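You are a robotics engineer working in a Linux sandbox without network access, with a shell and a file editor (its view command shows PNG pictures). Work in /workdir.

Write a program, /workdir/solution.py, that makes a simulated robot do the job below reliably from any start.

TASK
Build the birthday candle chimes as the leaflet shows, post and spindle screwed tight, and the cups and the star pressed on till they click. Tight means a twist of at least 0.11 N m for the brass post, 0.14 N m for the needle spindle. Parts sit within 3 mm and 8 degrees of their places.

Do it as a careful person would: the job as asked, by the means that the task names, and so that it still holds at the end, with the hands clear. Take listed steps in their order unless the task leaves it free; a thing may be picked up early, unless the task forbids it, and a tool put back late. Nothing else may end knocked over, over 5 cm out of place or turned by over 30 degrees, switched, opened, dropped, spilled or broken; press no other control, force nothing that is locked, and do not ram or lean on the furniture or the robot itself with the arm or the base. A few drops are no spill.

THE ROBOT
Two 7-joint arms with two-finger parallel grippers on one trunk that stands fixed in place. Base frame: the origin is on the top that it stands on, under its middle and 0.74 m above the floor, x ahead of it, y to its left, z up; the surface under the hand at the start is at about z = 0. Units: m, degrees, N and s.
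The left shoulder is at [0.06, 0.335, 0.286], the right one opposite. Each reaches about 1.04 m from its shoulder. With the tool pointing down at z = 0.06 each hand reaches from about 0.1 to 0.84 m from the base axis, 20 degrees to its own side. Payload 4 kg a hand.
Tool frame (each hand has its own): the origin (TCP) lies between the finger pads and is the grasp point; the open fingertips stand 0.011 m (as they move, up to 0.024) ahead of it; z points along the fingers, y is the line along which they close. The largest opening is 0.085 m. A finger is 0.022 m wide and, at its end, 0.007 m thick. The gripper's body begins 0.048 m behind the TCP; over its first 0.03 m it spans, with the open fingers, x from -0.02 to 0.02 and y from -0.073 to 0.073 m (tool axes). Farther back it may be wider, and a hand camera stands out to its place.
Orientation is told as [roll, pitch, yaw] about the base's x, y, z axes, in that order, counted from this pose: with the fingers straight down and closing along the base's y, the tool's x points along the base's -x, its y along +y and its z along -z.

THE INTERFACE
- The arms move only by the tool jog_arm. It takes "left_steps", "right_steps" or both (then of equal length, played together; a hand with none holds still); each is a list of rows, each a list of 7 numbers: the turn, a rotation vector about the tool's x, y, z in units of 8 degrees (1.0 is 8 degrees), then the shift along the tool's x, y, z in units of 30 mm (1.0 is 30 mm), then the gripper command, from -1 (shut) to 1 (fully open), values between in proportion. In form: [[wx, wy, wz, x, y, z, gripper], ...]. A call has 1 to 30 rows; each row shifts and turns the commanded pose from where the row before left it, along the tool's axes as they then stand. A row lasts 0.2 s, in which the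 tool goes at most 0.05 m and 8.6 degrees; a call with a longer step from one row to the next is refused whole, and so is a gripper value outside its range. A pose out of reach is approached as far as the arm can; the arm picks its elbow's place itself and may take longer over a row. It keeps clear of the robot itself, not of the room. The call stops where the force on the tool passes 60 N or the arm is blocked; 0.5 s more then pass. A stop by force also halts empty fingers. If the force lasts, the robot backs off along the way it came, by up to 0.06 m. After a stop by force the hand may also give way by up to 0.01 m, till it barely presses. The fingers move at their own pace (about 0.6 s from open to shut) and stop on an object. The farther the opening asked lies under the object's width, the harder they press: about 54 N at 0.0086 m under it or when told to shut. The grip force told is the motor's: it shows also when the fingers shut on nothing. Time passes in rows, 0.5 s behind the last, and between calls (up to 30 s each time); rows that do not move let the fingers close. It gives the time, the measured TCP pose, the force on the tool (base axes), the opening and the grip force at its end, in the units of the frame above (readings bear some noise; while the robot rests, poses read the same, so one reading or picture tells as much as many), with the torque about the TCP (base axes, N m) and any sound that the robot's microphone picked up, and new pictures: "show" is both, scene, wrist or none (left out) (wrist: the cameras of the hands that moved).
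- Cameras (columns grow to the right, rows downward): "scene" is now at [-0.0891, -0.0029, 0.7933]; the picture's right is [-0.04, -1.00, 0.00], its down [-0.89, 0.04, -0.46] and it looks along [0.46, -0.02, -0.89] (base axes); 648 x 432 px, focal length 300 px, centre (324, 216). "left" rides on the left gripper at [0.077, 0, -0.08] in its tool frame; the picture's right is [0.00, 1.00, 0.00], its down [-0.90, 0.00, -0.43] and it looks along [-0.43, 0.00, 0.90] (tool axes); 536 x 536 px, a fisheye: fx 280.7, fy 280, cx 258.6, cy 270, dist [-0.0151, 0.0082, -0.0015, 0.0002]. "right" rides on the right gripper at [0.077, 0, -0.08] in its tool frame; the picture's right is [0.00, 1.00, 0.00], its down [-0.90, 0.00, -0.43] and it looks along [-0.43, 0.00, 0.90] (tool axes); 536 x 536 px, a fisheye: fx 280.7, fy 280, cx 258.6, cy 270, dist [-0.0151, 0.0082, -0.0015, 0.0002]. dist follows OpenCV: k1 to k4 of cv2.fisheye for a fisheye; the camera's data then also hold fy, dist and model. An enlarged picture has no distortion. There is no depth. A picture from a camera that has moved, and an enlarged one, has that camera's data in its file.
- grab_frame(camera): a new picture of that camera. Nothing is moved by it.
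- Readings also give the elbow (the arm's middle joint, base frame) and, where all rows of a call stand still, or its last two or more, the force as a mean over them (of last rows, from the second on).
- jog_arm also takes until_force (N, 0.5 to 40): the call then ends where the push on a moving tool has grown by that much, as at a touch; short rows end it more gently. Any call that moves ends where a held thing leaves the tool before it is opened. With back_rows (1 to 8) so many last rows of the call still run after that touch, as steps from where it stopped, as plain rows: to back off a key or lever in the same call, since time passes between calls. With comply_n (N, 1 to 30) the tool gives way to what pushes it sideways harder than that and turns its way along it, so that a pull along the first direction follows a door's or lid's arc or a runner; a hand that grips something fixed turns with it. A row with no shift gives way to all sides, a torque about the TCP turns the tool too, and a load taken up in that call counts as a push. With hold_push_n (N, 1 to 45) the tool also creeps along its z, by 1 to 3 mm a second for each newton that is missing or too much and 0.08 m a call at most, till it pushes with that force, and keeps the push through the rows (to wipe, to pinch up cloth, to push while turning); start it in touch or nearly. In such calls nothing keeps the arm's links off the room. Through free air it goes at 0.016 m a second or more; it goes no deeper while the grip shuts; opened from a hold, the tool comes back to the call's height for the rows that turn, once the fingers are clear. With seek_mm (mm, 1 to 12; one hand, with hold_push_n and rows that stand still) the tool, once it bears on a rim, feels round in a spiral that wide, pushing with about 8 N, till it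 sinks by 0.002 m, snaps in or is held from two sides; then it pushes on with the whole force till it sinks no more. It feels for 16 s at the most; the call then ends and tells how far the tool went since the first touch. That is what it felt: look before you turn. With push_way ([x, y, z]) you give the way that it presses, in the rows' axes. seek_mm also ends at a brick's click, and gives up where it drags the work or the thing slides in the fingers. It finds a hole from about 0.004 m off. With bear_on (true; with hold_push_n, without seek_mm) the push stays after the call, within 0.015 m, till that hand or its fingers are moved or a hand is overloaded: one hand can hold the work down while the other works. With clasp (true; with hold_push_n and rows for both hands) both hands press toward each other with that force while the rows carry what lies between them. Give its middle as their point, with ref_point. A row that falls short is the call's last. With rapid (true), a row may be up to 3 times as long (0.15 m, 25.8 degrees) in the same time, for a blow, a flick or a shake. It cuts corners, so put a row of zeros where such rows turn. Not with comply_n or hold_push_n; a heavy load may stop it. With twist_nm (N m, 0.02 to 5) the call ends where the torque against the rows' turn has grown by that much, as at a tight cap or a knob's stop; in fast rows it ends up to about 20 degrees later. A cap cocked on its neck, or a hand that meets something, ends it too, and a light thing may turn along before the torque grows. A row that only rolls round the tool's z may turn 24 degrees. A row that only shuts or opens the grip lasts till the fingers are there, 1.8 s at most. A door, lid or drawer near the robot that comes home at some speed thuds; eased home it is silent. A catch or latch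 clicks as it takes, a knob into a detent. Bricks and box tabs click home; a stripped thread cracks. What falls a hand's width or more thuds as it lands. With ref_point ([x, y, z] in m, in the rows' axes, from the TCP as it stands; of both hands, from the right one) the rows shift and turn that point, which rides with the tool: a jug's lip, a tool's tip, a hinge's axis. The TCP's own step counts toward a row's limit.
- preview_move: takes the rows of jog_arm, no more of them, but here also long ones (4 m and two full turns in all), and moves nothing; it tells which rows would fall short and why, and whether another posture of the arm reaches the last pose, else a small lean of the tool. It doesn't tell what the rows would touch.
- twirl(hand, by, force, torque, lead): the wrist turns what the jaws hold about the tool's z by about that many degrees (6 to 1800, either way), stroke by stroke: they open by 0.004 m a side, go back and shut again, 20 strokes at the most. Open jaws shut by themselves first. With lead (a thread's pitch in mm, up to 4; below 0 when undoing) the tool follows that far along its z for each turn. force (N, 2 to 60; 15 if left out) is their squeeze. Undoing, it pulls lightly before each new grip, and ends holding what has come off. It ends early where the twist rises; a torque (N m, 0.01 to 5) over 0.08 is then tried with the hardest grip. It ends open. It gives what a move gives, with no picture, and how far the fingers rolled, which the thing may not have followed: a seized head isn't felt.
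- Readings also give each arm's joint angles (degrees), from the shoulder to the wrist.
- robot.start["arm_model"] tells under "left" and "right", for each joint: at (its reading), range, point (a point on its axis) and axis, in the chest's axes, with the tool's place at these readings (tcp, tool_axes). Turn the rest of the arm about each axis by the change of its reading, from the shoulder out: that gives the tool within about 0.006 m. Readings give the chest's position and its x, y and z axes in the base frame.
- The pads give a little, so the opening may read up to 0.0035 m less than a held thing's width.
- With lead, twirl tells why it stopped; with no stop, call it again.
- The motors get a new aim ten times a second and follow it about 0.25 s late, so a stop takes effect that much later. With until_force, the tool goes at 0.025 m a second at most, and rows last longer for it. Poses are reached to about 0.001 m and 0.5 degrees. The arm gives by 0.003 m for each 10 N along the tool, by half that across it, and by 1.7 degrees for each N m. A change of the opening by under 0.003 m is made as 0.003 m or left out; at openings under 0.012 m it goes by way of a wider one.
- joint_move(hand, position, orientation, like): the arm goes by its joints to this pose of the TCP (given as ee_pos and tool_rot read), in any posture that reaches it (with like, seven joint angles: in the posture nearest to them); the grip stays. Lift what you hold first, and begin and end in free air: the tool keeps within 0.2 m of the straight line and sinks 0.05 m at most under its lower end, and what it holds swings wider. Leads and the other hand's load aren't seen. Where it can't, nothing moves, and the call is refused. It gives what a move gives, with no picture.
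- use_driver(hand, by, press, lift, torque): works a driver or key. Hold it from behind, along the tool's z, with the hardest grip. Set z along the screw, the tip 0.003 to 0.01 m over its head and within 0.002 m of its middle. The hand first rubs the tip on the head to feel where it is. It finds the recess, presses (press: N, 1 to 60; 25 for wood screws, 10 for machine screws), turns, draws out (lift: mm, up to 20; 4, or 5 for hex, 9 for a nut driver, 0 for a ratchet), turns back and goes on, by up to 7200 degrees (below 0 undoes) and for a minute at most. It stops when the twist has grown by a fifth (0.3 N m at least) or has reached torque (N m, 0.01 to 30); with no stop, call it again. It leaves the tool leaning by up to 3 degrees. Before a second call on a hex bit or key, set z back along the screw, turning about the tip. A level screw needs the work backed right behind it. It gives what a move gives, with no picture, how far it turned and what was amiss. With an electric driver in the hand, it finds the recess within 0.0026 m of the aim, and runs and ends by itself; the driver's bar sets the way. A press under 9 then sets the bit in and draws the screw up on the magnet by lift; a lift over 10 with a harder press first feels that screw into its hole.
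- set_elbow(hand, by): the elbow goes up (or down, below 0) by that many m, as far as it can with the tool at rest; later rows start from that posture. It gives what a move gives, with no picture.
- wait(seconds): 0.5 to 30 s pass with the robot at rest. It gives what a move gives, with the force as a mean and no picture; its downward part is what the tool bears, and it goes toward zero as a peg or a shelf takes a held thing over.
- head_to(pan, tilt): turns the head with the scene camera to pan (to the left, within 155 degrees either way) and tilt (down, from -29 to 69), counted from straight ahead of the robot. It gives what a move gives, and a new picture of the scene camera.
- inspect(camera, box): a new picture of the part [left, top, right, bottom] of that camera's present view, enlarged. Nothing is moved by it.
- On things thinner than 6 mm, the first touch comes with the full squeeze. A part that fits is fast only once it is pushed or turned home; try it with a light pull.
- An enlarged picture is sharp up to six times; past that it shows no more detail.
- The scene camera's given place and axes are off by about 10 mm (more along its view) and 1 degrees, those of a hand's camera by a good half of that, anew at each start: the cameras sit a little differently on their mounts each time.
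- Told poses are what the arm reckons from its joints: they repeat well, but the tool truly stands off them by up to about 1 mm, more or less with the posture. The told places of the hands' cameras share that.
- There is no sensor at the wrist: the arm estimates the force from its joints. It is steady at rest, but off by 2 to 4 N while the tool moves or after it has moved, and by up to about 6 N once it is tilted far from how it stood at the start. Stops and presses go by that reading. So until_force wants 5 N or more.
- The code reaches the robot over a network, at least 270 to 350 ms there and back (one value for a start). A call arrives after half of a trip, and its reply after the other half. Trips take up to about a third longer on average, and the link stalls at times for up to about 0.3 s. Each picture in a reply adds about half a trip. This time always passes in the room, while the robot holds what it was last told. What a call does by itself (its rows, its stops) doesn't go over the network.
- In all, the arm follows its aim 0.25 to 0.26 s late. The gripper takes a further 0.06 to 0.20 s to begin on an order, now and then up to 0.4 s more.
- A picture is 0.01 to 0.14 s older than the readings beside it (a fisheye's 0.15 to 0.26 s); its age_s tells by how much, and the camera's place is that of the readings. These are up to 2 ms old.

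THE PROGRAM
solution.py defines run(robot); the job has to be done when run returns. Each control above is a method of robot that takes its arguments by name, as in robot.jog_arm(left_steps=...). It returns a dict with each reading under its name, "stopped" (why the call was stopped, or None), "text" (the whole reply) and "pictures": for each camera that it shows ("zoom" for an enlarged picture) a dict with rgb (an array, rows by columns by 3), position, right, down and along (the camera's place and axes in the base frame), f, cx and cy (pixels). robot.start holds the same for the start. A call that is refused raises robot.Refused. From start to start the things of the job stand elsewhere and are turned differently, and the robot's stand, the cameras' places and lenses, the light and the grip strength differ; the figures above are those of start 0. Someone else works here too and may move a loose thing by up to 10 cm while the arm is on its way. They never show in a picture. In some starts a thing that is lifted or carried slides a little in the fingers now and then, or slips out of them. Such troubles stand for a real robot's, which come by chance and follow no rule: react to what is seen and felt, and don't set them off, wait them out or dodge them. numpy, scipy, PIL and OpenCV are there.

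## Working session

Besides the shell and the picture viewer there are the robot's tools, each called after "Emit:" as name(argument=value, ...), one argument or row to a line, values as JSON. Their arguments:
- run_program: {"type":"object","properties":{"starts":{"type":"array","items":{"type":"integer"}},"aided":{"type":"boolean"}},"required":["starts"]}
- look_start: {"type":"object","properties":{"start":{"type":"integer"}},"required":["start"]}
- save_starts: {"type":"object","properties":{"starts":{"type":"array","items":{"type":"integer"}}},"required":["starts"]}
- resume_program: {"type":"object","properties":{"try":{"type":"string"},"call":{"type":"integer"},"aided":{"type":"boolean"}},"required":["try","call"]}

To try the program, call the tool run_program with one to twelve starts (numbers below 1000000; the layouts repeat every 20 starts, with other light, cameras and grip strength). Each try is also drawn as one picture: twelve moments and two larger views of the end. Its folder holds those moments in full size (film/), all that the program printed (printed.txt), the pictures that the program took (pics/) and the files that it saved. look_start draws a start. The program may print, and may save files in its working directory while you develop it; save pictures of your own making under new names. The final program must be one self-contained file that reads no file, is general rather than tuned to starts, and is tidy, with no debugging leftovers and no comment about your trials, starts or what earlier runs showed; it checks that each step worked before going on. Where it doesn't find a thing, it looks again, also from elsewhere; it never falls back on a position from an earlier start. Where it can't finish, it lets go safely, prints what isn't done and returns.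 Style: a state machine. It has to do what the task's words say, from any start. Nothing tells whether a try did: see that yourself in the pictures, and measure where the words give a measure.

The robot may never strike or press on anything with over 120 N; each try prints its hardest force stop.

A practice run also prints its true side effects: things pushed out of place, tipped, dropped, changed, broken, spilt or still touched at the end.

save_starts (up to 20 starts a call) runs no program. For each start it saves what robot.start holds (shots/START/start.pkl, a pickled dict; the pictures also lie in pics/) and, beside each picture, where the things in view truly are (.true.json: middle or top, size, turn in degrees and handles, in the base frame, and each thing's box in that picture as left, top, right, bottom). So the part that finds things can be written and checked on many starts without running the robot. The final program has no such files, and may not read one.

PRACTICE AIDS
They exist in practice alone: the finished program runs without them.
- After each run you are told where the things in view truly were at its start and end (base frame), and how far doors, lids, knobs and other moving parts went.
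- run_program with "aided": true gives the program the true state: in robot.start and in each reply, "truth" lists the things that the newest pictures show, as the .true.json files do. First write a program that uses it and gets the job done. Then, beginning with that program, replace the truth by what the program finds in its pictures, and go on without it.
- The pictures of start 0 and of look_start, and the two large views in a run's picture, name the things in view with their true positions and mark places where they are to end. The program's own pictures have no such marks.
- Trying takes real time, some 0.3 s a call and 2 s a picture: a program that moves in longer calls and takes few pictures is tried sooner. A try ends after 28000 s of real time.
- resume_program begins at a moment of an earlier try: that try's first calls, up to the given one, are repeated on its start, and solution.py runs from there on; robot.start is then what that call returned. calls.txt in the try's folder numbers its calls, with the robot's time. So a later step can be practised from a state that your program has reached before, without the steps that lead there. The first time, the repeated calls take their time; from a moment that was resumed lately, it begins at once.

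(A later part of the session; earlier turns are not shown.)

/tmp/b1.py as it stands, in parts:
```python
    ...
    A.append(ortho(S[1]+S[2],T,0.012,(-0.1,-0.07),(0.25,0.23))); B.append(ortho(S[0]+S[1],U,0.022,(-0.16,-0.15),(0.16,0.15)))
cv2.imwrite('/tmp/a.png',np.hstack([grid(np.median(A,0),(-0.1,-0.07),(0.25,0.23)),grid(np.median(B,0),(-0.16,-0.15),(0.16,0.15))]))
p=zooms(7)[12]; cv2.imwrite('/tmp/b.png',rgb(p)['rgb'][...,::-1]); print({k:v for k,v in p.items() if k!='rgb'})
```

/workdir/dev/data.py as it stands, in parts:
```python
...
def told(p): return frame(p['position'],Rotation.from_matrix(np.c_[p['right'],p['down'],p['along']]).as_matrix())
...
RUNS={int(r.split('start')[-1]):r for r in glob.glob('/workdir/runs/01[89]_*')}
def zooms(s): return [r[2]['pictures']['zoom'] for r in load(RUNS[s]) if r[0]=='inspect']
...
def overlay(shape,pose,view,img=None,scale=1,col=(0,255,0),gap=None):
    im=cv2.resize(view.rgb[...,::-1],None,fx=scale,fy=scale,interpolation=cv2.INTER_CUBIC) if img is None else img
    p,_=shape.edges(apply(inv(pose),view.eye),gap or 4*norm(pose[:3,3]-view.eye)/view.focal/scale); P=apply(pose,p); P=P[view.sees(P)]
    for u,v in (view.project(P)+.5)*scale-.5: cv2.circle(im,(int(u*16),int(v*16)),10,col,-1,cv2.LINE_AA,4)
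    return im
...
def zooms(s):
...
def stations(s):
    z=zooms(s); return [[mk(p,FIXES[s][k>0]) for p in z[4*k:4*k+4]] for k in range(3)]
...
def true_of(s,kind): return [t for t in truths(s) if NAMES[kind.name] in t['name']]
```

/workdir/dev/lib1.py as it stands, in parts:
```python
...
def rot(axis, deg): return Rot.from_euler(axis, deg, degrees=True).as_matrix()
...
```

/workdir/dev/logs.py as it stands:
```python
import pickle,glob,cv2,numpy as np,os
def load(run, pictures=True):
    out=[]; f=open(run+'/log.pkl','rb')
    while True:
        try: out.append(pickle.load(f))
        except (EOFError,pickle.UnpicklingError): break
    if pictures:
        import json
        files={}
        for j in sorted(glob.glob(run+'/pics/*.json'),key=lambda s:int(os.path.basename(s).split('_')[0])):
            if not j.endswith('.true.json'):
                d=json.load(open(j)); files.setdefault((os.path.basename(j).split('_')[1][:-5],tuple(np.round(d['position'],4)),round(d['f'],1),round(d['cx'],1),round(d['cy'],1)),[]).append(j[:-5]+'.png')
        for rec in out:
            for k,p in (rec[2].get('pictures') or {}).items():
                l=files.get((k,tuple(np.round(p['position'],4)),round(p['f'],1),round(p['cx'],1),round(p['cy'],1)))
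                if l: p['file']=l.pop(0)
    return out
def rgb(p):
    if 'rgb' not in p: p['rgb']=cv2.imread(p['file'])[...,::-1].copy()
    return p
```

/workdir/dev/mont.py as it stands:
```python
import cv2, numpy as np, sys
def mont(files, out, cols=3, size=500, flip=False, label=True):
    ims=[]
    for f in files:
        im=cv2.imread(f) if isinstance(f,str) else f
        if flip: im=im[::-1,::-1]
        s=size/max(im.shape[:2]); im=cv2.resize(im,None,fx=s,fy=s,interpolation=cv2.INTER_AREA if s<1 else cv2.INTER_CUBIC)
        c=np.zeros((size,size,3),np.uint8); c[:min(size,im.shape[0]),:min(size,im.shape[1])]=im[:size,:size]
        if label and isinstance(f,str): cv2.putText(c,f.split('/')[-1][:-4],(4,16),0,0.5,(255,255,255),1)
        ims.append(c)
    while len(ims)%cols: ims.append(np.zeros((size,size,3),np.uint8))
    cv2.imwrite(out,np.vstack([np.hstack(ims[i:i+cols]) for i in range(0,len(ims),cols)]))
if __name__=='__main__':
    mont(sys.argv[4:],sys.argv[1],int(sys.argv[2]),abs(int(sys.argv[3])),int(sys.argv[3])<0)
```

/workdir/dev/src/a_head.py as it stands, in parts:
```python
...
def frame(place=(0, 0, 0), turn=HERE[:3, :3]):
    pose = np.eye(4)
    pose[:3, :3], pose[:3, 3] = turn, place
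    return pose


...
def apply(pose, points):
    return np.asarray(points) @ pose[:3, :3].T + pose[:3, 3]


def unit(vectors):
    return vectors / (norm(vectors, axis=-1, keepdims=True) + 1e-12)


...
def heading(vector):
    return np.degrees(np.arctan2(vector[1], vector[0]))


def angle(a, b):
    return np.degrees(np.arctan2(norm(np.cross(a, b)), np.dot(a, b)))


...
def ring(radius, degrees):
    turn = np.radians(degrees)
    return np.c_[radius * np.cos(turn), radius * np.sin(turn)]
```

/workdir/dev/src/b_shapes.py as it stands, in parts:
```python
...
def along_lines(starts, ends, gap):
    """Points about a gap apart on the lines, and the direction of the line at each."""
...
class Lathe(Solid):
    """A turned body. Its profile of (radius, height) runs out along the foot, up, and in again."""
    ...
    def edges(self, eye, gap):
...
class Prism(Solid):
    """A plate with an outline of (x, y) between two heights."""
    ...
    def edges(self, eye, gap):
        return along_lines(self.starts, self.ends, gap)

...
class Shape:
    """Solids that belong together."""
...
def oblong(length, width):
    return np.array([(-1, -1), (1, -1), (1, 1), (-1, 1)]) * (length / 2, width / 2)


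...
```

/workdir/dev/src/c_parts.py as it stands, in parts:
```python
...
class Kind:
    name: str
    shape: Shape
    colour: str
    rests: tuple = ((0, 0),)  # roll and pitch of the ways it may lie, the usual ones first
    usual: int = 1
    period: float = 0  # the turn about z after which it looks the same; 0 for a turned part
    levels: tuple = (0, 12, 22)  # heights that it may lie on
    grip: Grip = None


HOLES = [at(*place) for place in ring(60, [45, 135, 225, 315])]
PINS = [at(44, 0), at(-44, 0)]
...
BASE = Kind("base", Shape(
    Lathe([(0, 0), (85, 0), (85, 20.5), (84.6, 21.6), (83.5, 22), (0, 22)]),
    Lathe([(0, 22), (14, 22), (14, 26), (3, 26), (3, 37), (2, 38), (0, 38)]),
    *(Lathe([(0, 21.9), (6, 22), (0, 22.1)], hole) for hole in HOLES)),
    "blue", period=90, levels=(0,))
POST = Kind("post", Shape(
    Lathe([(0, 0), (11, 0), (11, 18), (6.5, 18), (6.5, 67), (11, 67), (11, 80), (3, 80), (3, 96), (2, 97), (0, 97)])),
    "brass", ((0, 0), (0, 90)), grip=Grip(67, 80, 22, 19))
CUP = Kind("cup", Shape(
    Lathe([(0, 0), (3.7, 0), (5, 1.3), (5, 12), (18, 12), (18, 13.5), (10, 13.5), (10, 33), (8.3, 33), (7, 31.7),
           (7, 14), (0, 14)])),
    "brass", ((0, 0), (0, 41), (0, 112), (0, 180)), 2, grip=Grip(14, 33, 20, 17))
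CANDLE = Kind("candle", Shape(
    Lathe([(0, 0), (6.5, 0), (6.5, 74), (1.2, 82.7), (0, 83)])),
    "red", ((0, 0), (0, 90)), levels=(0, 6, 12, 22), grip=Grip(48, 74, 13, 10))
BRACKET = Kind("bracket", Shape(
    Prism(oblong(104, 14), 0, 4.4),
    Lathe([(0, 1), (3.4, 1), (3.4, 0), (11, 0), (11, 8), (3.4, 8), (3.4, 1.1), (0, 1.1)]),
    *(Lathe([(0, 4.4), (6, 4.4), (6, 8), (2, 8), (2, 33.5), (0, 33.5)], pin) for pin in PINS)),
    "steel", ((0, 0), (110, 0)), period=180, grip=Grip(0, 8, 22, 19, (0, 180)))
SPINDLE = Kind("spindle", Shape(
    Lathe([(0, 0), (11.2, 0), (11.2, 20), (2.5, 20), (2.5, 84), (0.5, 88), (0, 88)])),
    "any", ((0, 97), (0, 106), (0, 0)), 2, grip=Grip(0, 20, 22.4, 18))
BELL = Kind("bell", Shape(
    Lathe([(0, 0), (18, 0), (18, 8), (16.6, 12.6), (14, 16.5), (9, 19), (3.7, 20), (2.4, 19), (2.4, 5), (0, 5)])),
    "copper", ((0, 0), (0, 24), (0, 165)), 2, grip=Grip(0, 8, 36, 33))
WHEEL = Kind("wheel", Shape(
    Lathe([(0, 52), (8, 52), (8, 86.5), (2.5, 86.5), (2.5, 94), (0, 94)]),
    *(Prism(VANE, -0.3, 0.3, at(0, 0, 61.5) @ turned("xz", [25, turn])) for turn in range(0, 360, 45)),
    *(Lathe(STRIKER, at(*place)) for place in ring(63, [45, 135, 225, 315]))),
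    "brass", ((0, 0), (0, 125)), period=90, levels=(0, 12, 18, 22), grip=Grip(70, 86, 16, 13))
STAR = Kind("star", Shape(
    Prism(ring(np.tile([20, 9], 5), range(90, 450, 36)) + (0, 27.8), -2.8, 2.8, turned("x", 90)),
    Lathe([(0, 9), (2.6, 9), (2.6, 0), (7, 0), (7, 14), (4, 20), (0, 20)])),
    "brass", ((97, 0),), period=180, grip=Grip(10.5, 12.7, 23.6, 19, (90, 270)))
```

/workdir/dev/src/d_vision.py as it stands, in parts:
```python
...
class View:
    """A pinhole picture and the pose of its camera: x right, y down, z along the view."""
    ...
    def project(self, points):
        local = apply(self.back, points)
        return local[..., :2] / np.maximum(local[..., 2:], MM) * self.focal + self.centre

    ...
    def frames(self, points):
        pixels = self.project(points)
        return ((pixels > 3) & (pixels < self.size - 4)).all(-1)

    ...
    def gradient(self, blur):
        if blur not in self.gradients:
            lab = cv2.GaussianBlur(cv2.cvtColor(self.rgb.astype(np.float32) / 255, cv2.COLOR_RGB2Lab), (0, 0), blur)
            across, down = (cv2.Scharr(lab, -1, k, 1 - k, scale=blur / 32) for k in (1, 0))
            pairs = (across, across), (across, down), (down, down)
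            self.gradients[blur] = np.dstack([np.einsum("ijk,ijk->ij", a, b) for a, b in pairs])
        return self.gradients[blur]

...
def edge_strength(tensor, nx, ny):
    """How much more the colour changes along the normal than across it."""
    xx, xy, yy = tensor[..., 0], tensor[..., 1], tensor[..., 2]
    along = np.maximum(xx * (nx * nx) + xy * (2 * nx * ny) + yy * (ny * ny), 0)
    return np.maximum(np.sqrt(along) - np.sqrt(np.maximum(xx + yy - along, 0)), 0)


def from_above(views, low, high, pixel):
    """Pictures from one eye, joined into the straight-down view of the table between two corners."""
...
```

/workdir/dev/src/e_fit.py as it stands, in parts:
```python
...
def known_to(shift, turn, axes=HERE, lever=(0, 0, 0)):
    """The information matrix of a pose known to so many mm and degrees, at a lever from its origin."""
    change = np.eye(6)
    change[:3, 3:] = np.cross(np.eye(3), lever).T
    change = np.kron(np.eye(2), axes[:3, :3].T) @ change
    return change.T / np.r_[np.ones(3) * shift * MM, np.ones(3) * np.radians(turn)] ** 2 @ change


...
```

View /tmp/a.png

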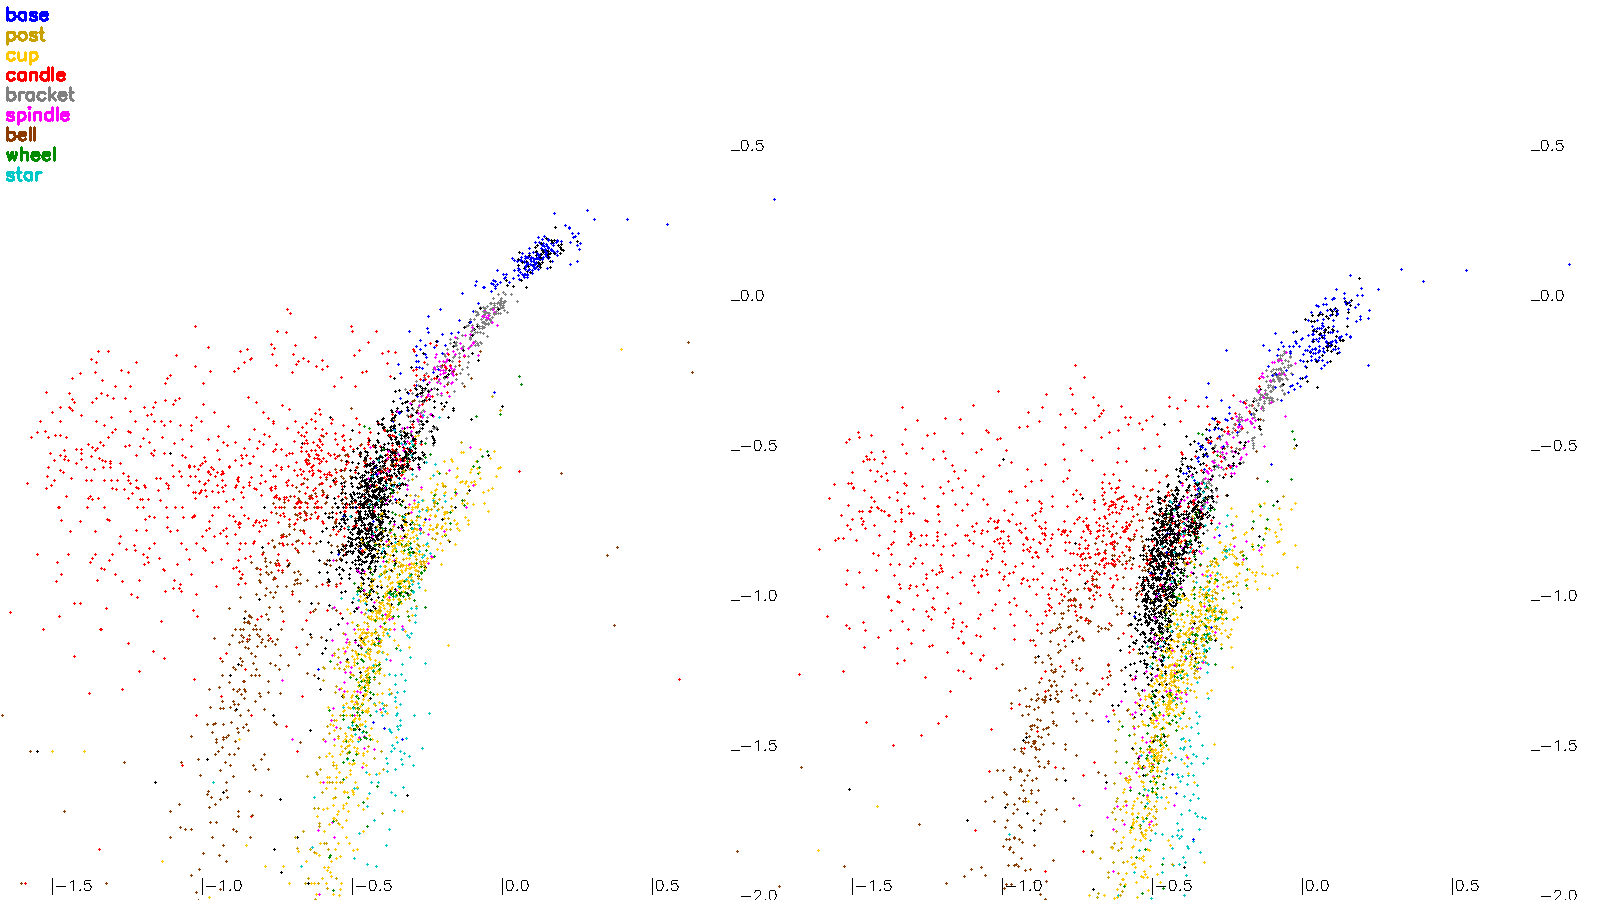

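View /tmp/b.png

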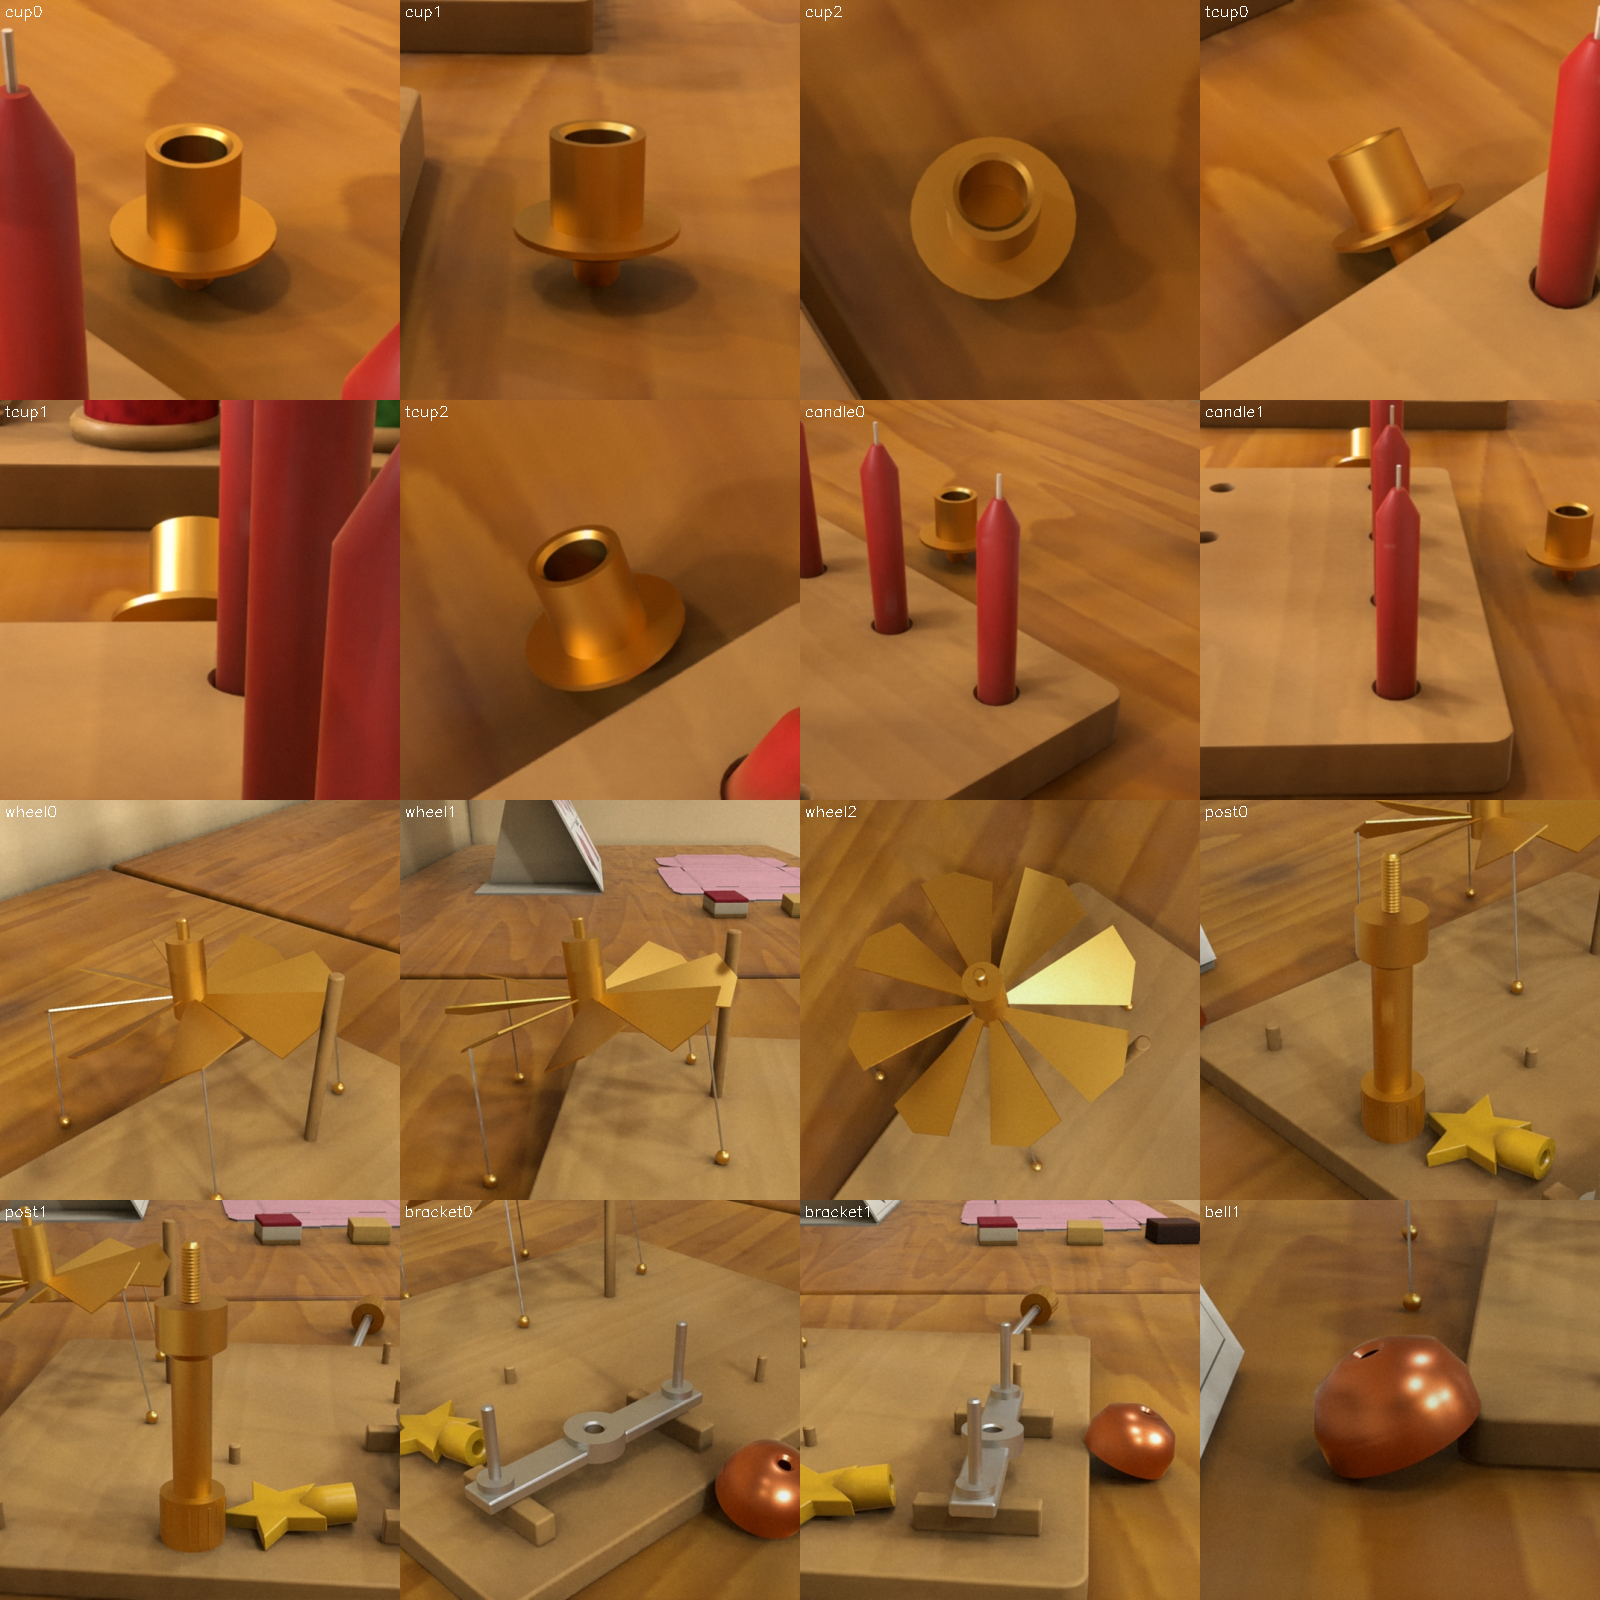

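```bash
cd /workdir; sed -i 's/(-0.1,-0.07),(0.25,0.23))),grid/(-0.1,-0.07),(0.25,0.23))[:600],grid/; s/(-0.1,-0.07),(0.25,0.23)),grid(np.median(B,0),(-0.16,-0.15),(0.16,0.15))/(-0.1,-0.07),(0.25,0.23))[:600],grid(np.median(B,0),(-0.16,-0.15),(0.16,0.15))[:600]/; s/    print(s,.post.*//' /tmp/b1.py; python /tmp/b1.py && python - <<'E'
import cv2,numpy as np
a=cv2.imread('/tmp/a.png'); b=cv2.imread('/tmp/b.png'); c=np.zeros((600+432,a.shape[1],3),np.uint8); c[:600]=a; c[600:,:648]=b; cv2.imwrite('/tmp/a.png',c)
E
```

```text
{'position': array([-0.096, -0.016,  0.789]), 'right': array([-0.234, -0.972,  0.   ]), 'down': array([-0.885,  0.213, -0.414]), 'along': array([ 0.403, -0.097, -0.91 ]), 'f': 629.2, 'cx': 324.0, 'cy': 352.0, 'age_s': 0.038, 'file': '/workdir/runs/019_start7/pics/023_zoom.png'}
```

View /tmp/a.png

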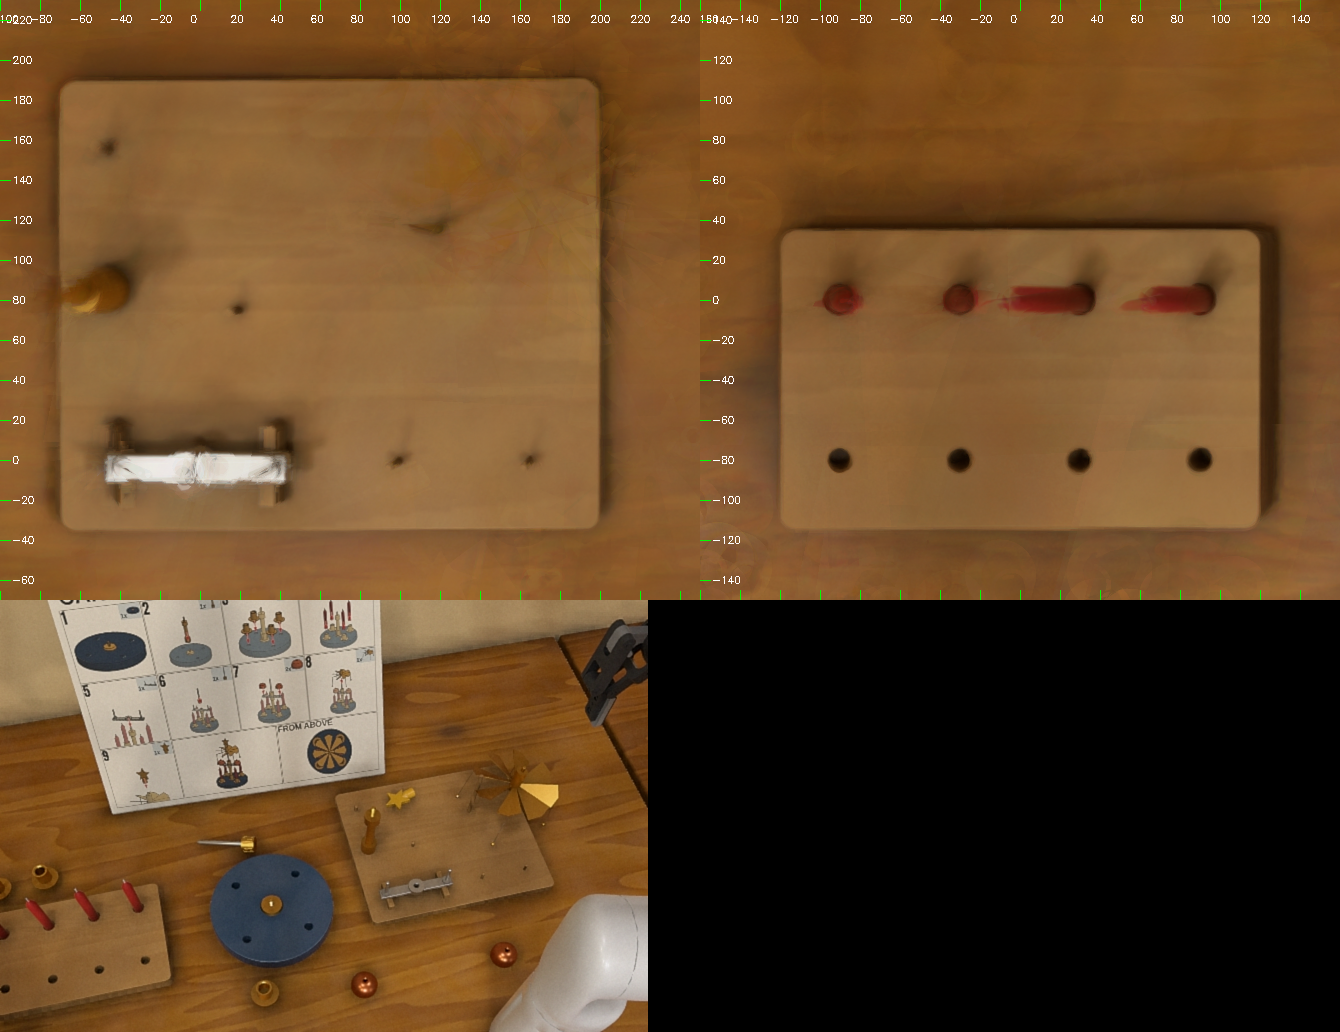

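```bash
cd /workdir; cat > /tmp/l1.py <<'E'
exec(open('/workdir/dev/data.py').read())
p=zooms(7)[12]; v=View(rgb(p)['rgb'],told(p),p['f'],(p['cx']-.5,p['cy']-.5))
a,b=v.on_level(np.array([[112,213.],[384,173]]),0); n=unit(np.cross(Z,b-a)); print(a,b,norm(b-a),n)
for lean in (10,20,25,30,35):
    d=n*np.sin(np.radians(lean))+Z*np.cos(np.radians(lean)); q=v.project(np.array([a+d*t for t in np.linspace(0,.4,200)])); r=v.project(np.array([b+d*t for t in np.linspace(0,.4,200)]))
    print(lean,np.interp(0,q[::-1,1],q[::-1,0]),np.interp(0,r[::-1,1],r[::-1,0]))
E
python /tmp/l1.py
python - <<'E'
s=open('/workdir/dev/src/c_parts.py').read()
s=s.replace("    colour: str\n","    tints: tuple\n")
for a,b in (('"blue"','(BLUE,)'),('"brass"','(BRASS,)'),('"red"','(RED,)'),('"steel"','(WHITE,)'),('"any"','(BRASS, WHITE)'),('"copper"','(COPPER,)')):
    s=s.replace('    '+a+',','    '+b+',')
s=s.replace("HOLES = [","BRASS, COPPER, RED, WHITE, BLUE = range(5)\nHOLES = [")
s=s.replace("((0, 97), (0, 106), (0, 0)), 2,","((0, 97), (0, 0)),").replace("11.2","11").replace("22.4","22")
s=s.replace("(BRASS,), ((97, 0),), period=180","(BRASS,), ((97, 0),), period=180")
s+='''
BOARD = Kind("board", Shape(
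    Prism(oblong(270, 225), 0, 12, at(65, 77.5)),
    *(Prism(oblong(8, 40), 12, 22, at(x, 0)) for x in (-37, 37)),
    *(Lathe([(0, 12), (2.5, 12), (2.5, top), (0, top)], at(x, y))
      for x, y, top in [(-45, 155, 22), (20, 75, 20), (100, 0, 26), (165, 0, 26), (120, 115, 92)])), ())
RACK = Kind("rack", Shape(
    Prism(oblong(240, 150), 0, 22, at(0, -40)),
    *(Lathe([(0, 21.9), (5.7, 22), (0, 22.1)], at(x, -80)) for x in (-90, -30, 30, 90))), ())


@dataclass(eq=False)
class Thing:
    kind: Kind
    pose: np.ndarray
    information: np.ndarray = None

    @property
    def middle(self):
        return apply(self.pose, self.kind.shape.middle)

    @property
    def points(self):
        return apply(self.pose, self.kind.shape.points)
'''
open('/workdir/dev/src/c_parts.py','w').write(s)
E
cat > dev/src/f_search.py <<'E'


def tints_of(rgb):
    """For each of the parts' colours, how well each pixel has it, from 0 to 1."""
    red, green, blue = np.log(cv2.GaussianBlur(rgb, (0, 0), 0.8).astype(np.float32) + 2).transpose(2, 0, 1)
    green, blue, lit = green - red, blue - green, red > 3
    yellow = green - blue / 2.2
    wood = np.median(yellow[lit & (blue < -0.4)]) if (lit & (blue < -0.4)).any() else 0
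    margins = [(yellow - wood - 0.08) / 0.08, np.minimum(-0.66 - green, green - blue + 0.1) / 0.12,
               np.minimum(-0.72 - green, blue - green) / 0.12, np.minimum(blue + 0.36, 0.08 - blue) / 0.1,
               (blue - 0.02) / 0.08]
    return np.clip(0.5 + np.array(margins), 0, 1) * lit


def edge_maps(view):
    """For each of eight directions, how clear an edge lies at or beside each pixel, from 0 to 1."""
    maps = []
    for nx, ny in ring(1, np.arange(8) * 22.5).astype(np.float32):
        strength = edge_strength(view.gradient(1.0), nx, ny)
        step = np.array([round(ny), round(nx)])
        crest = (strength >= np.roll(strength, step, (0, 1))) & (strength >= np.roll(strength, -step, (0, 1)))
        clear = crest * strength ** 2 / (strength ** 2 + 1)
        maps.append(np.maximum(cv2.dilate(clear, np.ones((3, 3))), 0.5 * cv2.dilate(clear, np.ones((5, 5)))))
    return np.array(maps)


def resting(kind, turn, level):
    """The pose of a part so turned, with its middle over the origin and its lowest point at the level."""
    middle = turn @ kind.shape.middle
    return frame([-middle[0], -middle[1], level - (kind.shape.points @ turn[2]).min()], turn)


@functools.cache
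def template(shape, way):
    """Sixty of the edge points that are seen from afar along this way, and their directions."""
    way = unit(np.array(way))
    points, ways = shape.edges(shape.middle + 0.35 * way, shape.radius / 20)
    length = np.cumsum(norm(np.cross(ways, way), axis=1))
    chosen = np.searchsorted(length, (np.arange(60) + 0.5) / 60 * length[-1])
    return points[chosen], ways[chosen]


def match(kind, pose, view, maps, tile):
    """Slides a resting part over a straight-down view's edge maps. Yields the scores and poses at the peaks."""
    margin = (maps.shape[1] - view.size[1]) // 2
    windows = np.lib.stride_tricks.sliding_window_view(maps, (tile, tile), (1, 2))
    height = np.median(apply(pose, kind.shape.points)[:, 2])

    def placed(pixel):
        return frame(view.on_level(np.array([pixel]), height)[0] * [1, 1, 0]) @ pose

    for corner in itertools.product(*(range(0, size, tile - 2) for size in view.size)):
        centred = placed(np.add(corner, tile // 2))
        way = unit((view.eye - apply(centred, kind.shape.middle)) @ pose[:3, :3])
        points, ways = template(kind.shape, tuple(np.round(7 * way)))
        pixels, ahead = view.project(apply(centred, [points, points + MM * ways]))
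        directions = np.round(heading((ahead - pixels).T) / 22.5 + 4).astype(int) % 8
        columns, rows = np.clip(pixels + 0.5 + margin - tile // 2, 0, np.array(windows.shape[2:0:-1]) - 1).astype(int).T
        scores = windows[directions, rows, columns].sum(0, dtype=np.uint16)
        least = 0.35 * 255 * len(points)
        if scores.max() > least:
            peaks = (scores > least) & (scores == cv2.dilate(scores, np.ones((9, 9))))
            for row, column in np.argwhere(peaks[1:-1, 1:-1]) + 1:
                yield scores[row, column] / 255 / len(points), placed(np.add(corner, (column, row)))


class Sight:
    """The pictures taken from one place, of the table about a spot."""

    def __init__(self, views, spot, span):
        self.views = views
        self.overhead = functools.cache(lambda pixel: from_above(views, spot[:2] - span, spot[:2] + span, pixel))
        self.edges = functools.cache(lambda pixel: edge_maps(self.overhead(pixel)))
        self.tints = functools.cache(lambda pixel: tints_of(self.overhead(pixel).rgb))

    def cards(self, pixel):
        """The outlines, in pixels, of the leaflets that stand behind the work."""
        view = self.overhead(pixel)
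        white = np.uint8(self.tints(pixel)[WHITE] > 0.9)
        white[max(0, int(view.project([0.46, 0, 0])[1])):] = 0
        for step, size in (cv2.MORPH_CLOSE, 0.006), (cv2.MORPH_OPEN, 0.018):
            white = cv2.morphologyEx(white, step, np.ones([int(size / pixel) | 1] * 2))
        outlines = cv2.findContours(white, cv2.RETR_EXTERNAL, cv2.CHAIN_APPROX_SIMPLE)[0]
        return [cv2.convexHull(outline)[:, 0] for outline in outlines if cv2.contourArea(outline) * pixel ** 2 > 0.001]

    def card_points(self):
        """Points on the leaflets, which lean back from their lower edges."""
        feet = [self.overhead(0.00125).on_level(outline, 0) for outline in self.cards(0.00125)]
        feet = np.vstack([np.zeros((0, 3)), *(along_lines(foot, np.roll(foot, 1, 0), 0.008)[0] for foot in feet)])
        return (feet + np.arange(0, 0.28, 0.008)[:, None, None] * [0.35, 0, 1]).reshape(-1, 3)

    def candidates(self, kind, rests, known):
        """Scores and rough poses of what looks like the kind and is none of the known things."""
        pixel = 0.00125 if kind.shape.radius < 0.06 else 0.0025
        view = self.overhead(pixel)
        tint = cv2.dilate(self.tints(pixel)[list(kind.tints)].max(0), np.ones((5, 5)))
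        taken = np.zeros(tint.shape, np.uint8)
        cv2.fillPoly(taken, self.cards(pixel), 1)
        for thing in known:
            pixels = view.project(thing.points[view.frames(thing.points)])
            taken[tuple(pixels.round().astype(int).T[::-1])] = thing.kind not in (BASE, BOARD, RACK)
        taken = cv2.dilate(taken, np.ones((5, 5)))
        maps = np.pad(np.uint8(self.edges(pixel) * (55 + 200 * tint) * (1 - 0.8 * taken)), ((0, 0), (150, 150), (150, 150)))
        for rest in rests:
            period = 360 if any(rest) else kind.period
            sway = kind.shape.radius * (1 if kind.period else np.sin(np.radians(rest[1])))
            for yaw in np.linspace(0, period, int(np.radians(period) * sway / (3.5 * pixel)) + 1, endpoint=False):
                pose = resting(kind, rot("xyz", [*rest, yaw]), 0.006)
                heights = apply(pose, kind.shape.points)[:, 2]
                tile = int(np.clip(1.5 * (view.eye[2] - heights.mean()) / heights.std(), 20, 112))
                yield from match(kind, pose, view, maps, tile)


def on_level(kind, pose, eye, level):
    """The pose moved along the line of sight till the part's lowest point is at the level."""
    way = apply(pose, kind.shape.middle) - eye
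    return frame(way / way[2] * (level - apply(pose, kind.shape.points)[:, 2].min())) @ pose


def discover(kind, count, rests, sights, known):
    """Up to so many things of the kind in the sights, apart from the known ones."""
    rough = [(score, pose, sight) for sight in sights for score, pose in sight.candidates(kind, rests, known)]
    rough.sort(key=lambda candidate: -candidate[0])
    tried, fits = [], []
    for score, pose, sight in rough:
        marks = apply(pose, [kind.shape.middle, kind.shape.middle + 0.02 * Z])
        if len(tried) == 5 + 3 * count or score < 0.6 * rough[0][0]:
            break
        if all(other is not sight or norm(marks - them, axis=1).max() > 0.007 for other, them in tried):
            tried.append((sight, marks))
            prior = known_to([5, 5, 10], [12, 12, 8], lever=pose[:3, :3] @ kind.shape.middle)
            found = fit(kind.shape, pose, prior, [view for view in sight.views if view.frames(marks).any()] or sight.views)
            fits.append((score + found.score, Thing(kind, found.pose, found.information)))
    things = []
    for score, thing in sorted(fits, key=lambda found: -found[0]):
        thing.score = score
        if all(norm(thing.middle[:2] - other.middle[:2]) > 0.02 for other in things):
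            things.append(thing)
    return things
E
cat > /tmp/s4.py <<'E'
exec(open('/workdir/dev/data.py').read())
import time
from multiprocessing import Pool
def work(s):
    S=[Sight(v,np.array([0.33,y]),0.27) for v,y in zip(stations(s),(0.42,0,-0.43))]; known=[]; out=f'{s} cards {[len(x.cards(0.00125)) for x in S]}'
    for kind in (BASE,WHEEL,BRACKET,POST,CANDLE,BELL,CUP,SPINDLE,STAR):
        t0=time.time(); tr=true_of(s,kind); F=discover(kind,len(tr),kind.rests[:kind.usual],S,known); known+=F[:len(tr)]
        out+=f' | {kind.name[:4]} {time.time()-t0:.0f}s'
        ok=[min(norm(t.middle[:2]-q['centre'][:2]) for q in tr)<0.012 for t in F]
        out+=f" {min(t.score for t in F[:len(tr)]):.2f}"+('' if all(ok[:len(tr)]) and len(F)>=len(tr) else 'BAD')+(f"/{F[len(tr)].score:.2f}" if len(F)>len(tr) else '')
    return out,[(t.kind.name,t.pose) for t in known]
if __name__=='__main__':
    with Pool(2) as pool:
        R={}
        for s,(o,k) in zip(sorted(RUNS),pool.imap(work,sorted(RUNS))): print(o,flush=True); R[s]=k
    pickle.dump(R,open('/tmp/found.pkl','wb'))
E
time OMP_NUM_THREADS=1 python /tmp/s4.py
```

```text
[0.556 0.16  0.   ] [ 0.533 -0.266  0.   ] 0.4268633887083818 [ 0.999 -0.055  0.   ]
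10 23.671489925514102 394.3953384494103
20 36.43326381201861 385.32642839957754
25 41.75152084336515 381.45968999942016
30 46.603500285807016 377.8857790662922
35 51.113588972764106 374.52342747104393
1 cards [1, 2, 1] | base 3s 1.68 | whee 8s 1.54 | brac 8s 1.40/0.78 | post 2s 1.67/0.84 | cand 2s 1.51 | bell 3s 1.79 | cup 5s 1.41 | spin 6s 1.44/1.26 | star 3s 1.50
2 cards [1, 1, 1] | base 3s 1.68 | whee 8s 1.83/0.67 | brac 7s 1.33 | post 2s 1.69/0.88 | cand 2s 1.53 | bell 3s 1.69 | cup 5s 1.65 | spin 6s 1.24/0.92 | star 3s 1.73
3 cards [2, 2, 0] | base 2s 1.72 | whee 6s 1.51 | brac 5s 1.47 | post 1s 1.65/1.09 | cand 1s 1.49 | bell 2s 1.81 | cup 5s 1.38 | spin 5s 1.59/1.09 | star 3s 1.53
4 cards [1, 2, 0] | base 1s 1.53 | whee 6s 1.43 | brac 4s 1.42 | post 2s 1.62/1.28 | cand 1s 1.59 | bell 2s 1.78 | cup 5s 1.59 | spin 6s 1.62/1.00 | star 3s 1.60
5 cards [1, 2, 0] | base 1s 1.78 | whee 5s 1.65 | brac 5s 1.49/0.95 | post 1s 1.76/1.14 | cand 1s 1.21BAD | bell 3s 1.74 | cup 5s 1.46 | spin 5s 1.63/1.21 | star 3s 1.67
6 cards [1, 1, 1] | base 1s 1.83 | whee 6s 1.53/0.62 | brac 5s 1.43 | post 2s 1.58BAD/1.41 | cand 1s 1.61BAD | bell 2s 1.76 | cup 5s 1.60 | spin 6s 1.36/1.02 | star 3s 1.55/1.00
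7 cards [1, 4, 1] | base 1s 1.81 | whee 6s 1.79/0.71 | brac 5s 1.54/0.85 | post 2s 1.44BAD/1.40 | cand 1s 1.57 | bell 2s 1.70 | cup 5s 1.57 | spin 5s 1.72 | star 2s 1.48/0.87
8 cards [0, 2, 0] | base 1s 1.71 | whee 5s 1.84 | brac 4s 1.48/0.95 | post 1s 1.70/1.00 | cand 1s 1.52 | bell 2s 1.79 | cup 5s 1.54 | spin 5s 1.38/1.21 | star 3s 1.75
9 cards [1, 3, 0] | base 1s 1.56 | whee 5s 1.76 | brac 5s 1.53 | post 2s 1.57/1.16 | cand 1s 1.61 | bell 2s 1.75 | cup 5s 1.61 | spin 5s 1.42/1.13 | star 3s 1.56
10 cards [1, 1, 1] | base 1s 1.74 | whee 5s 1.79 | brac 5s 1.28 | post 1s 1.68/1.11 | cand 1s 1.59/0.78 | bell 2s 1.73 | cup 5s 1.59 | spin 4s 1.62/1.13 | star 3s 1.57
11 cards [2, 2, 1] | base 1s 1.82 | whee 5s 1.59 | brac 4s 1.53 | post 2s 1.41BAD/1.38 | cand 1s 1.56 | bell 2s 1.74 | cup 5s 1.61 | spin 5s 1.38/0.95 | star 2s 1.58/0.93
12 cards [2, 3, 0] | base 1s 1.82 | whee 4s 1.59 | brac 5s 1.52 | post 2s 1.58BAD/1.36 | cand 1s 1.65 | bell 2s 1.78 | cup 4s 1.41 | spin 4s 1.47/1.05 | star 3s 1.50/0.91
13 cards [0, 3, 1] | base 1s 1.73 | whee 5s 1.67 | brac 4s 1.46 | post 1s 1.65/1.02 | cand 1s 1.59 | bell 2s 1.71 | cup 4s 1.55 | spin 5s 1.44/1.15 | star 3s 1.57
14 cards [1, 3, 0] | base 1s 1.81 | whee 5s 1.49/0.64 | brac 5s 1.56/0.81 | post 2s 1.60BAD/1.58 | cand 1s 1.61 | bell 2s 1.76 | cup 5s 1.64 | spin 4s 1.46/1.16 | star 2s 1.29/0.89
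15 cards [1, 2, 1] | base 1s 1.72 | whee 6s 1.72/0.66 | brac 5s 1.51 | post 1s 1.60/1.22 | cand 1s 1.60 | bell 2s 1.80 | cup 4s 1.58 | spin 5s 1.54/0.98 | star 3s 1.61
16 cards [1, 2, 0] | base 1s 1.76 | whee 5s 1.51/0.61 | brac 4s 1.48 | post 1s 1.63/1.14 | cand 1s 1.56 | bell 2s 1.75 | cup 4s 1.57 | spin 4s 1.41/1.27 | star 3s 1.29
17 cards [1, 3, 1] | base 1s 1.53 | whee 5s 1.46 | brac 5s 1.41/0.72 | post 1s 1.64/0.96 | cand 1s 1.51BAD | bell 2s 1.80 | cup 5s 1.53 | spin 4s 1.47/0.81 | star 3s 1.42
18 cards [2, 2, 0] | base 1s 1.60 | whee 5s 1.57 | brac 4s 1.42 | post 2s 1.67/0.99 | cand 1s 1.61 | bell 2s 1.63 | cup 5s 1.50 | spin 5s 1.44/1.07 | star 3s 1.36
real	4m32.202s
user	8m44.485s
sys	0m2.383s
```

```bash
cd /workdir; cat > /tmp/s5.py <<'E'
exec(open('/workdir/dev/data.py').read())
R=pickle.load(open('/tmp/found.pkl','rb'))
K={k.name:k for k in (BASE,POST,CUP,CANDLE,BRACKET,SPINDLE,BELL,WHEEL,STAR)}
ims=[]; E={}
for s in R:
    S=stations(s)
    for name,p in R[s]:
        k=K[name]; c=apply(p,k.shape.middle); t=min(true_of(s,k),key=lambda q:norm(c[:2]-q['centre'][:2])); e=(c-t['centre'])*1e3
        if norm(e[:2])<40: E.setdefault(name,[]).append([*e,angle(p[:3,2],Z)-t['tilt']])
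        if norm(e[:2])>12:
            print(s,name,c,t['centre'])
            for V in S:
                v=min(V,key=lambda v:norm(v.project(c)-268))
                if not v.frames(c): continue
                r=110; u,w=v.project(c).astype(int)
                im=overlay(k.shape,p,v,scale=2,gap=0.002); im=cv2.copyMakeBorder(im,600,600,600,600,0)[600+2*(w-r):600+2*(w+r),600+2*(u-r):600+2*(u+r)]
                im=cv2.resize(im,(260,260)); cv2.putText(im,f'{s} {name}',(3,14),0,.5,(255,255,255)); ims.append(im)
mont(ims,'/tmp/a.png',6,260)
for n,e in E.items(): print(n,np.mean(e,0),np.std(e,0),np.abs(e).max(0))
E
python /tmp/s5.py
```

```text
6 post [ 0.36  -0.051  0.082] [0.332, -0.204, 0.06]
7 post [ 0.321 -0.043  0.081] [0.38, -0.206, 0.061]
11 post [ 0.297 -0.024  0.077] [0.35, -0.223, 0.061]
12 post [ 0.339 -0.038  0.08 ] [0.351, -0.215, 0.061]
14 post [0.344 0.033 0.083] [0.376, -0.115, 0.061]
base [-0.093  0.08  -0.188  0.205] [0.722 0.797 0.373 0.131] [1.471 1.323 0.806 0.428]
wheel [ 0.506  0.493 -0.629  0.074] [0.79  0.698 0.33  0.151] [1.846 1.434 1.49  0.36 ]
bracket [ -3.673  -0.42  -14.549   5.499] [1.819 6.105 5.932 3.403] [ 7.222  9.133 22.612 10.82 ]
post [ 0.032 -0.213 -0.711  0.222] [0.668 0.934 0.729 0.1  ] [1.312 1.352 2.62  0.442]
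candle [-0.035 -0.911 -6.853  2.213] [1.522 3.231 3.83  1.533] [ 5.228  7.283 18.782  6.804]
bell [-1.021 -0.105 -4.108  2.034] [1.501 2.272 2.079 1.341] [3.415 5.609 8.958 6.442]
cup [0.364 0.122 1.407 1.018] [0.973 0.789 1.474 4.039] [ 3.319  2.396  5.12  34.253]
spindle [ 1.181 -0.283  3.446 -0.011] [1.76  2.517 5.497 4.242] [ 6.495  5.079 12.686  8.7  ]
star [-0.462  0.451 -0.674 -0.503] [1.071 1.235 2.413 6.13 ] [ 2.55   2.584  4.82  21.473]
```

View /tmp/a.png

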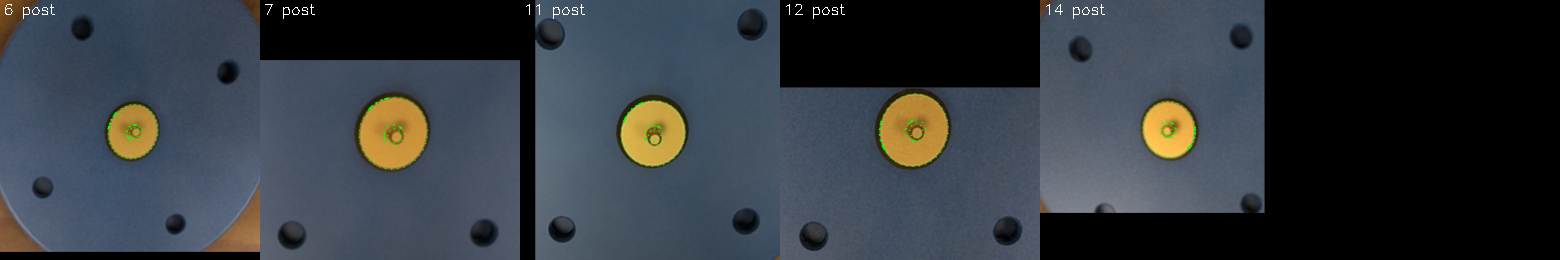

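```bash
cd /workdir; for r in runs/0{06,07,08,09,10,11,12,13,14,15,16,17}_start0; do echo $r: $(cd $r; ls *.pkl 2>/dev/null | sed 's/.pkl//' | tr '\n' ' '); done
```

```text
runs/006_start0:
runs/007_start0: Lcal0 Lcal1 Lcal2 Lcal3 Lcal4 Lcal5 Lcal6 Lcal7 Lfing Rcal0 Rcal1 Rcal2 Rcal3 Rcal4 Rcal5 Rcal6 Rcal7 Rfing bell0 bell1 bell2 bracket0 bracket1 bracket2 candle0 candle1 candle2 cup0 cup1 cup2 grip0 grip1 grip2 grip3 post0 post1 post2 star0 star1 star2 tcup0 tcup1 tcup2 wheel0 wheel1 wheel2
runs/008_start0: h0 h1 h2 h3 h4 over screwed touch
runs/009_start0: h
runs/010_start0: bover brk btouch cover0 ctouch0 done0 h over0 touch0
runs/011_start0: h rel sp0 sp1 sp2 sp3 spgrip spheld spover sptouch
runs/012_start0: h palm spfree sptouch
runs/013_start0: done h
runs/014_start0: a0 a1 a2 a3 h
runs/015_start0: g0 g1 h
runs/016_start0: bell0 bell_held bell_over bell_touch h wheel0 wheel1 wheel_held wheel_on wheel_over wheel_touch
runs/017_start0: board0 board1 h star0 star_done star_free star_grip star_held star_over star_pre star_pressed star_top star_touch wheel_over wheel_touch
```

```bash
cd /workdir; cat > /tmp/r1.py <<'E'
exec(open('/workdir/dev/data.py').read())
F0=pickle.load(open('/workdir/dev/fix0.pkl','rb'))
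def pv(path,h='R'):
    p=pickle.load(open(f'/workdir/runs/{path}.pkl','rb')); return View(p['rgb'],told(p)@F0[h],p['f'],(p['cx']-.5,p['cy']-.5))
def show(k,T,V,prior,reach=3*MM):
    f=fit(k.shape,T,prior,V,reach); print(k.name,f.pose[:3,3],angle(f.pose[:3,2],Z).round(1),round(f.score,2)); return [overlay(k.shape,f.pose,v,gap=0.0012) for v in V],f.pose
if __name__=='__main__':
  ims=[]
  ims+=show(BRACKET,frame([0.256,-0.177,0.022],rot('z',-97)),[pv(f'007_start0/bracket{i}') for i in range(3)],known_to([3,3,.5],[.5,.5,3]))[0]
  ims+=show(CANDLE,frame([0.365,0.207,0.006]),[pv(f'007_start0/candle{i}','L') for i in range(3)],known_to([3,3,.5],[1,1,3]))[0]
  mont(ims,'/tmp/a.png',3,536)
E
python /tmp/r1.py
```

```text
bracket [ 0.256 -0.178  0.022] 0.3 0.55Traceback (most recent call last):
  File "/tmp/r1.py", line 10, in <module>
    ims+=show(CANDLE,frame([0.365,0.207,0.006]),[pv(f'007_start0/candle{i}','L') for i in range(3)],known_to([3,3,.5],[1,1,3]))[0]
                                                 ~~^^^^^^^^^^^^^^^^^^^^^^^^^^^^^
  File "/tmp/r1.py", line 4, in pv
    p=pickle.load(open(f'/workdir/runs/{path}.pkl','rb')); return View(p['rgb'],told(p)@F0[h],p['f'],(p['cx']-.5,p['cy']-.5))
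                                                                                        ~~^^^
KeyError: 'L'
```

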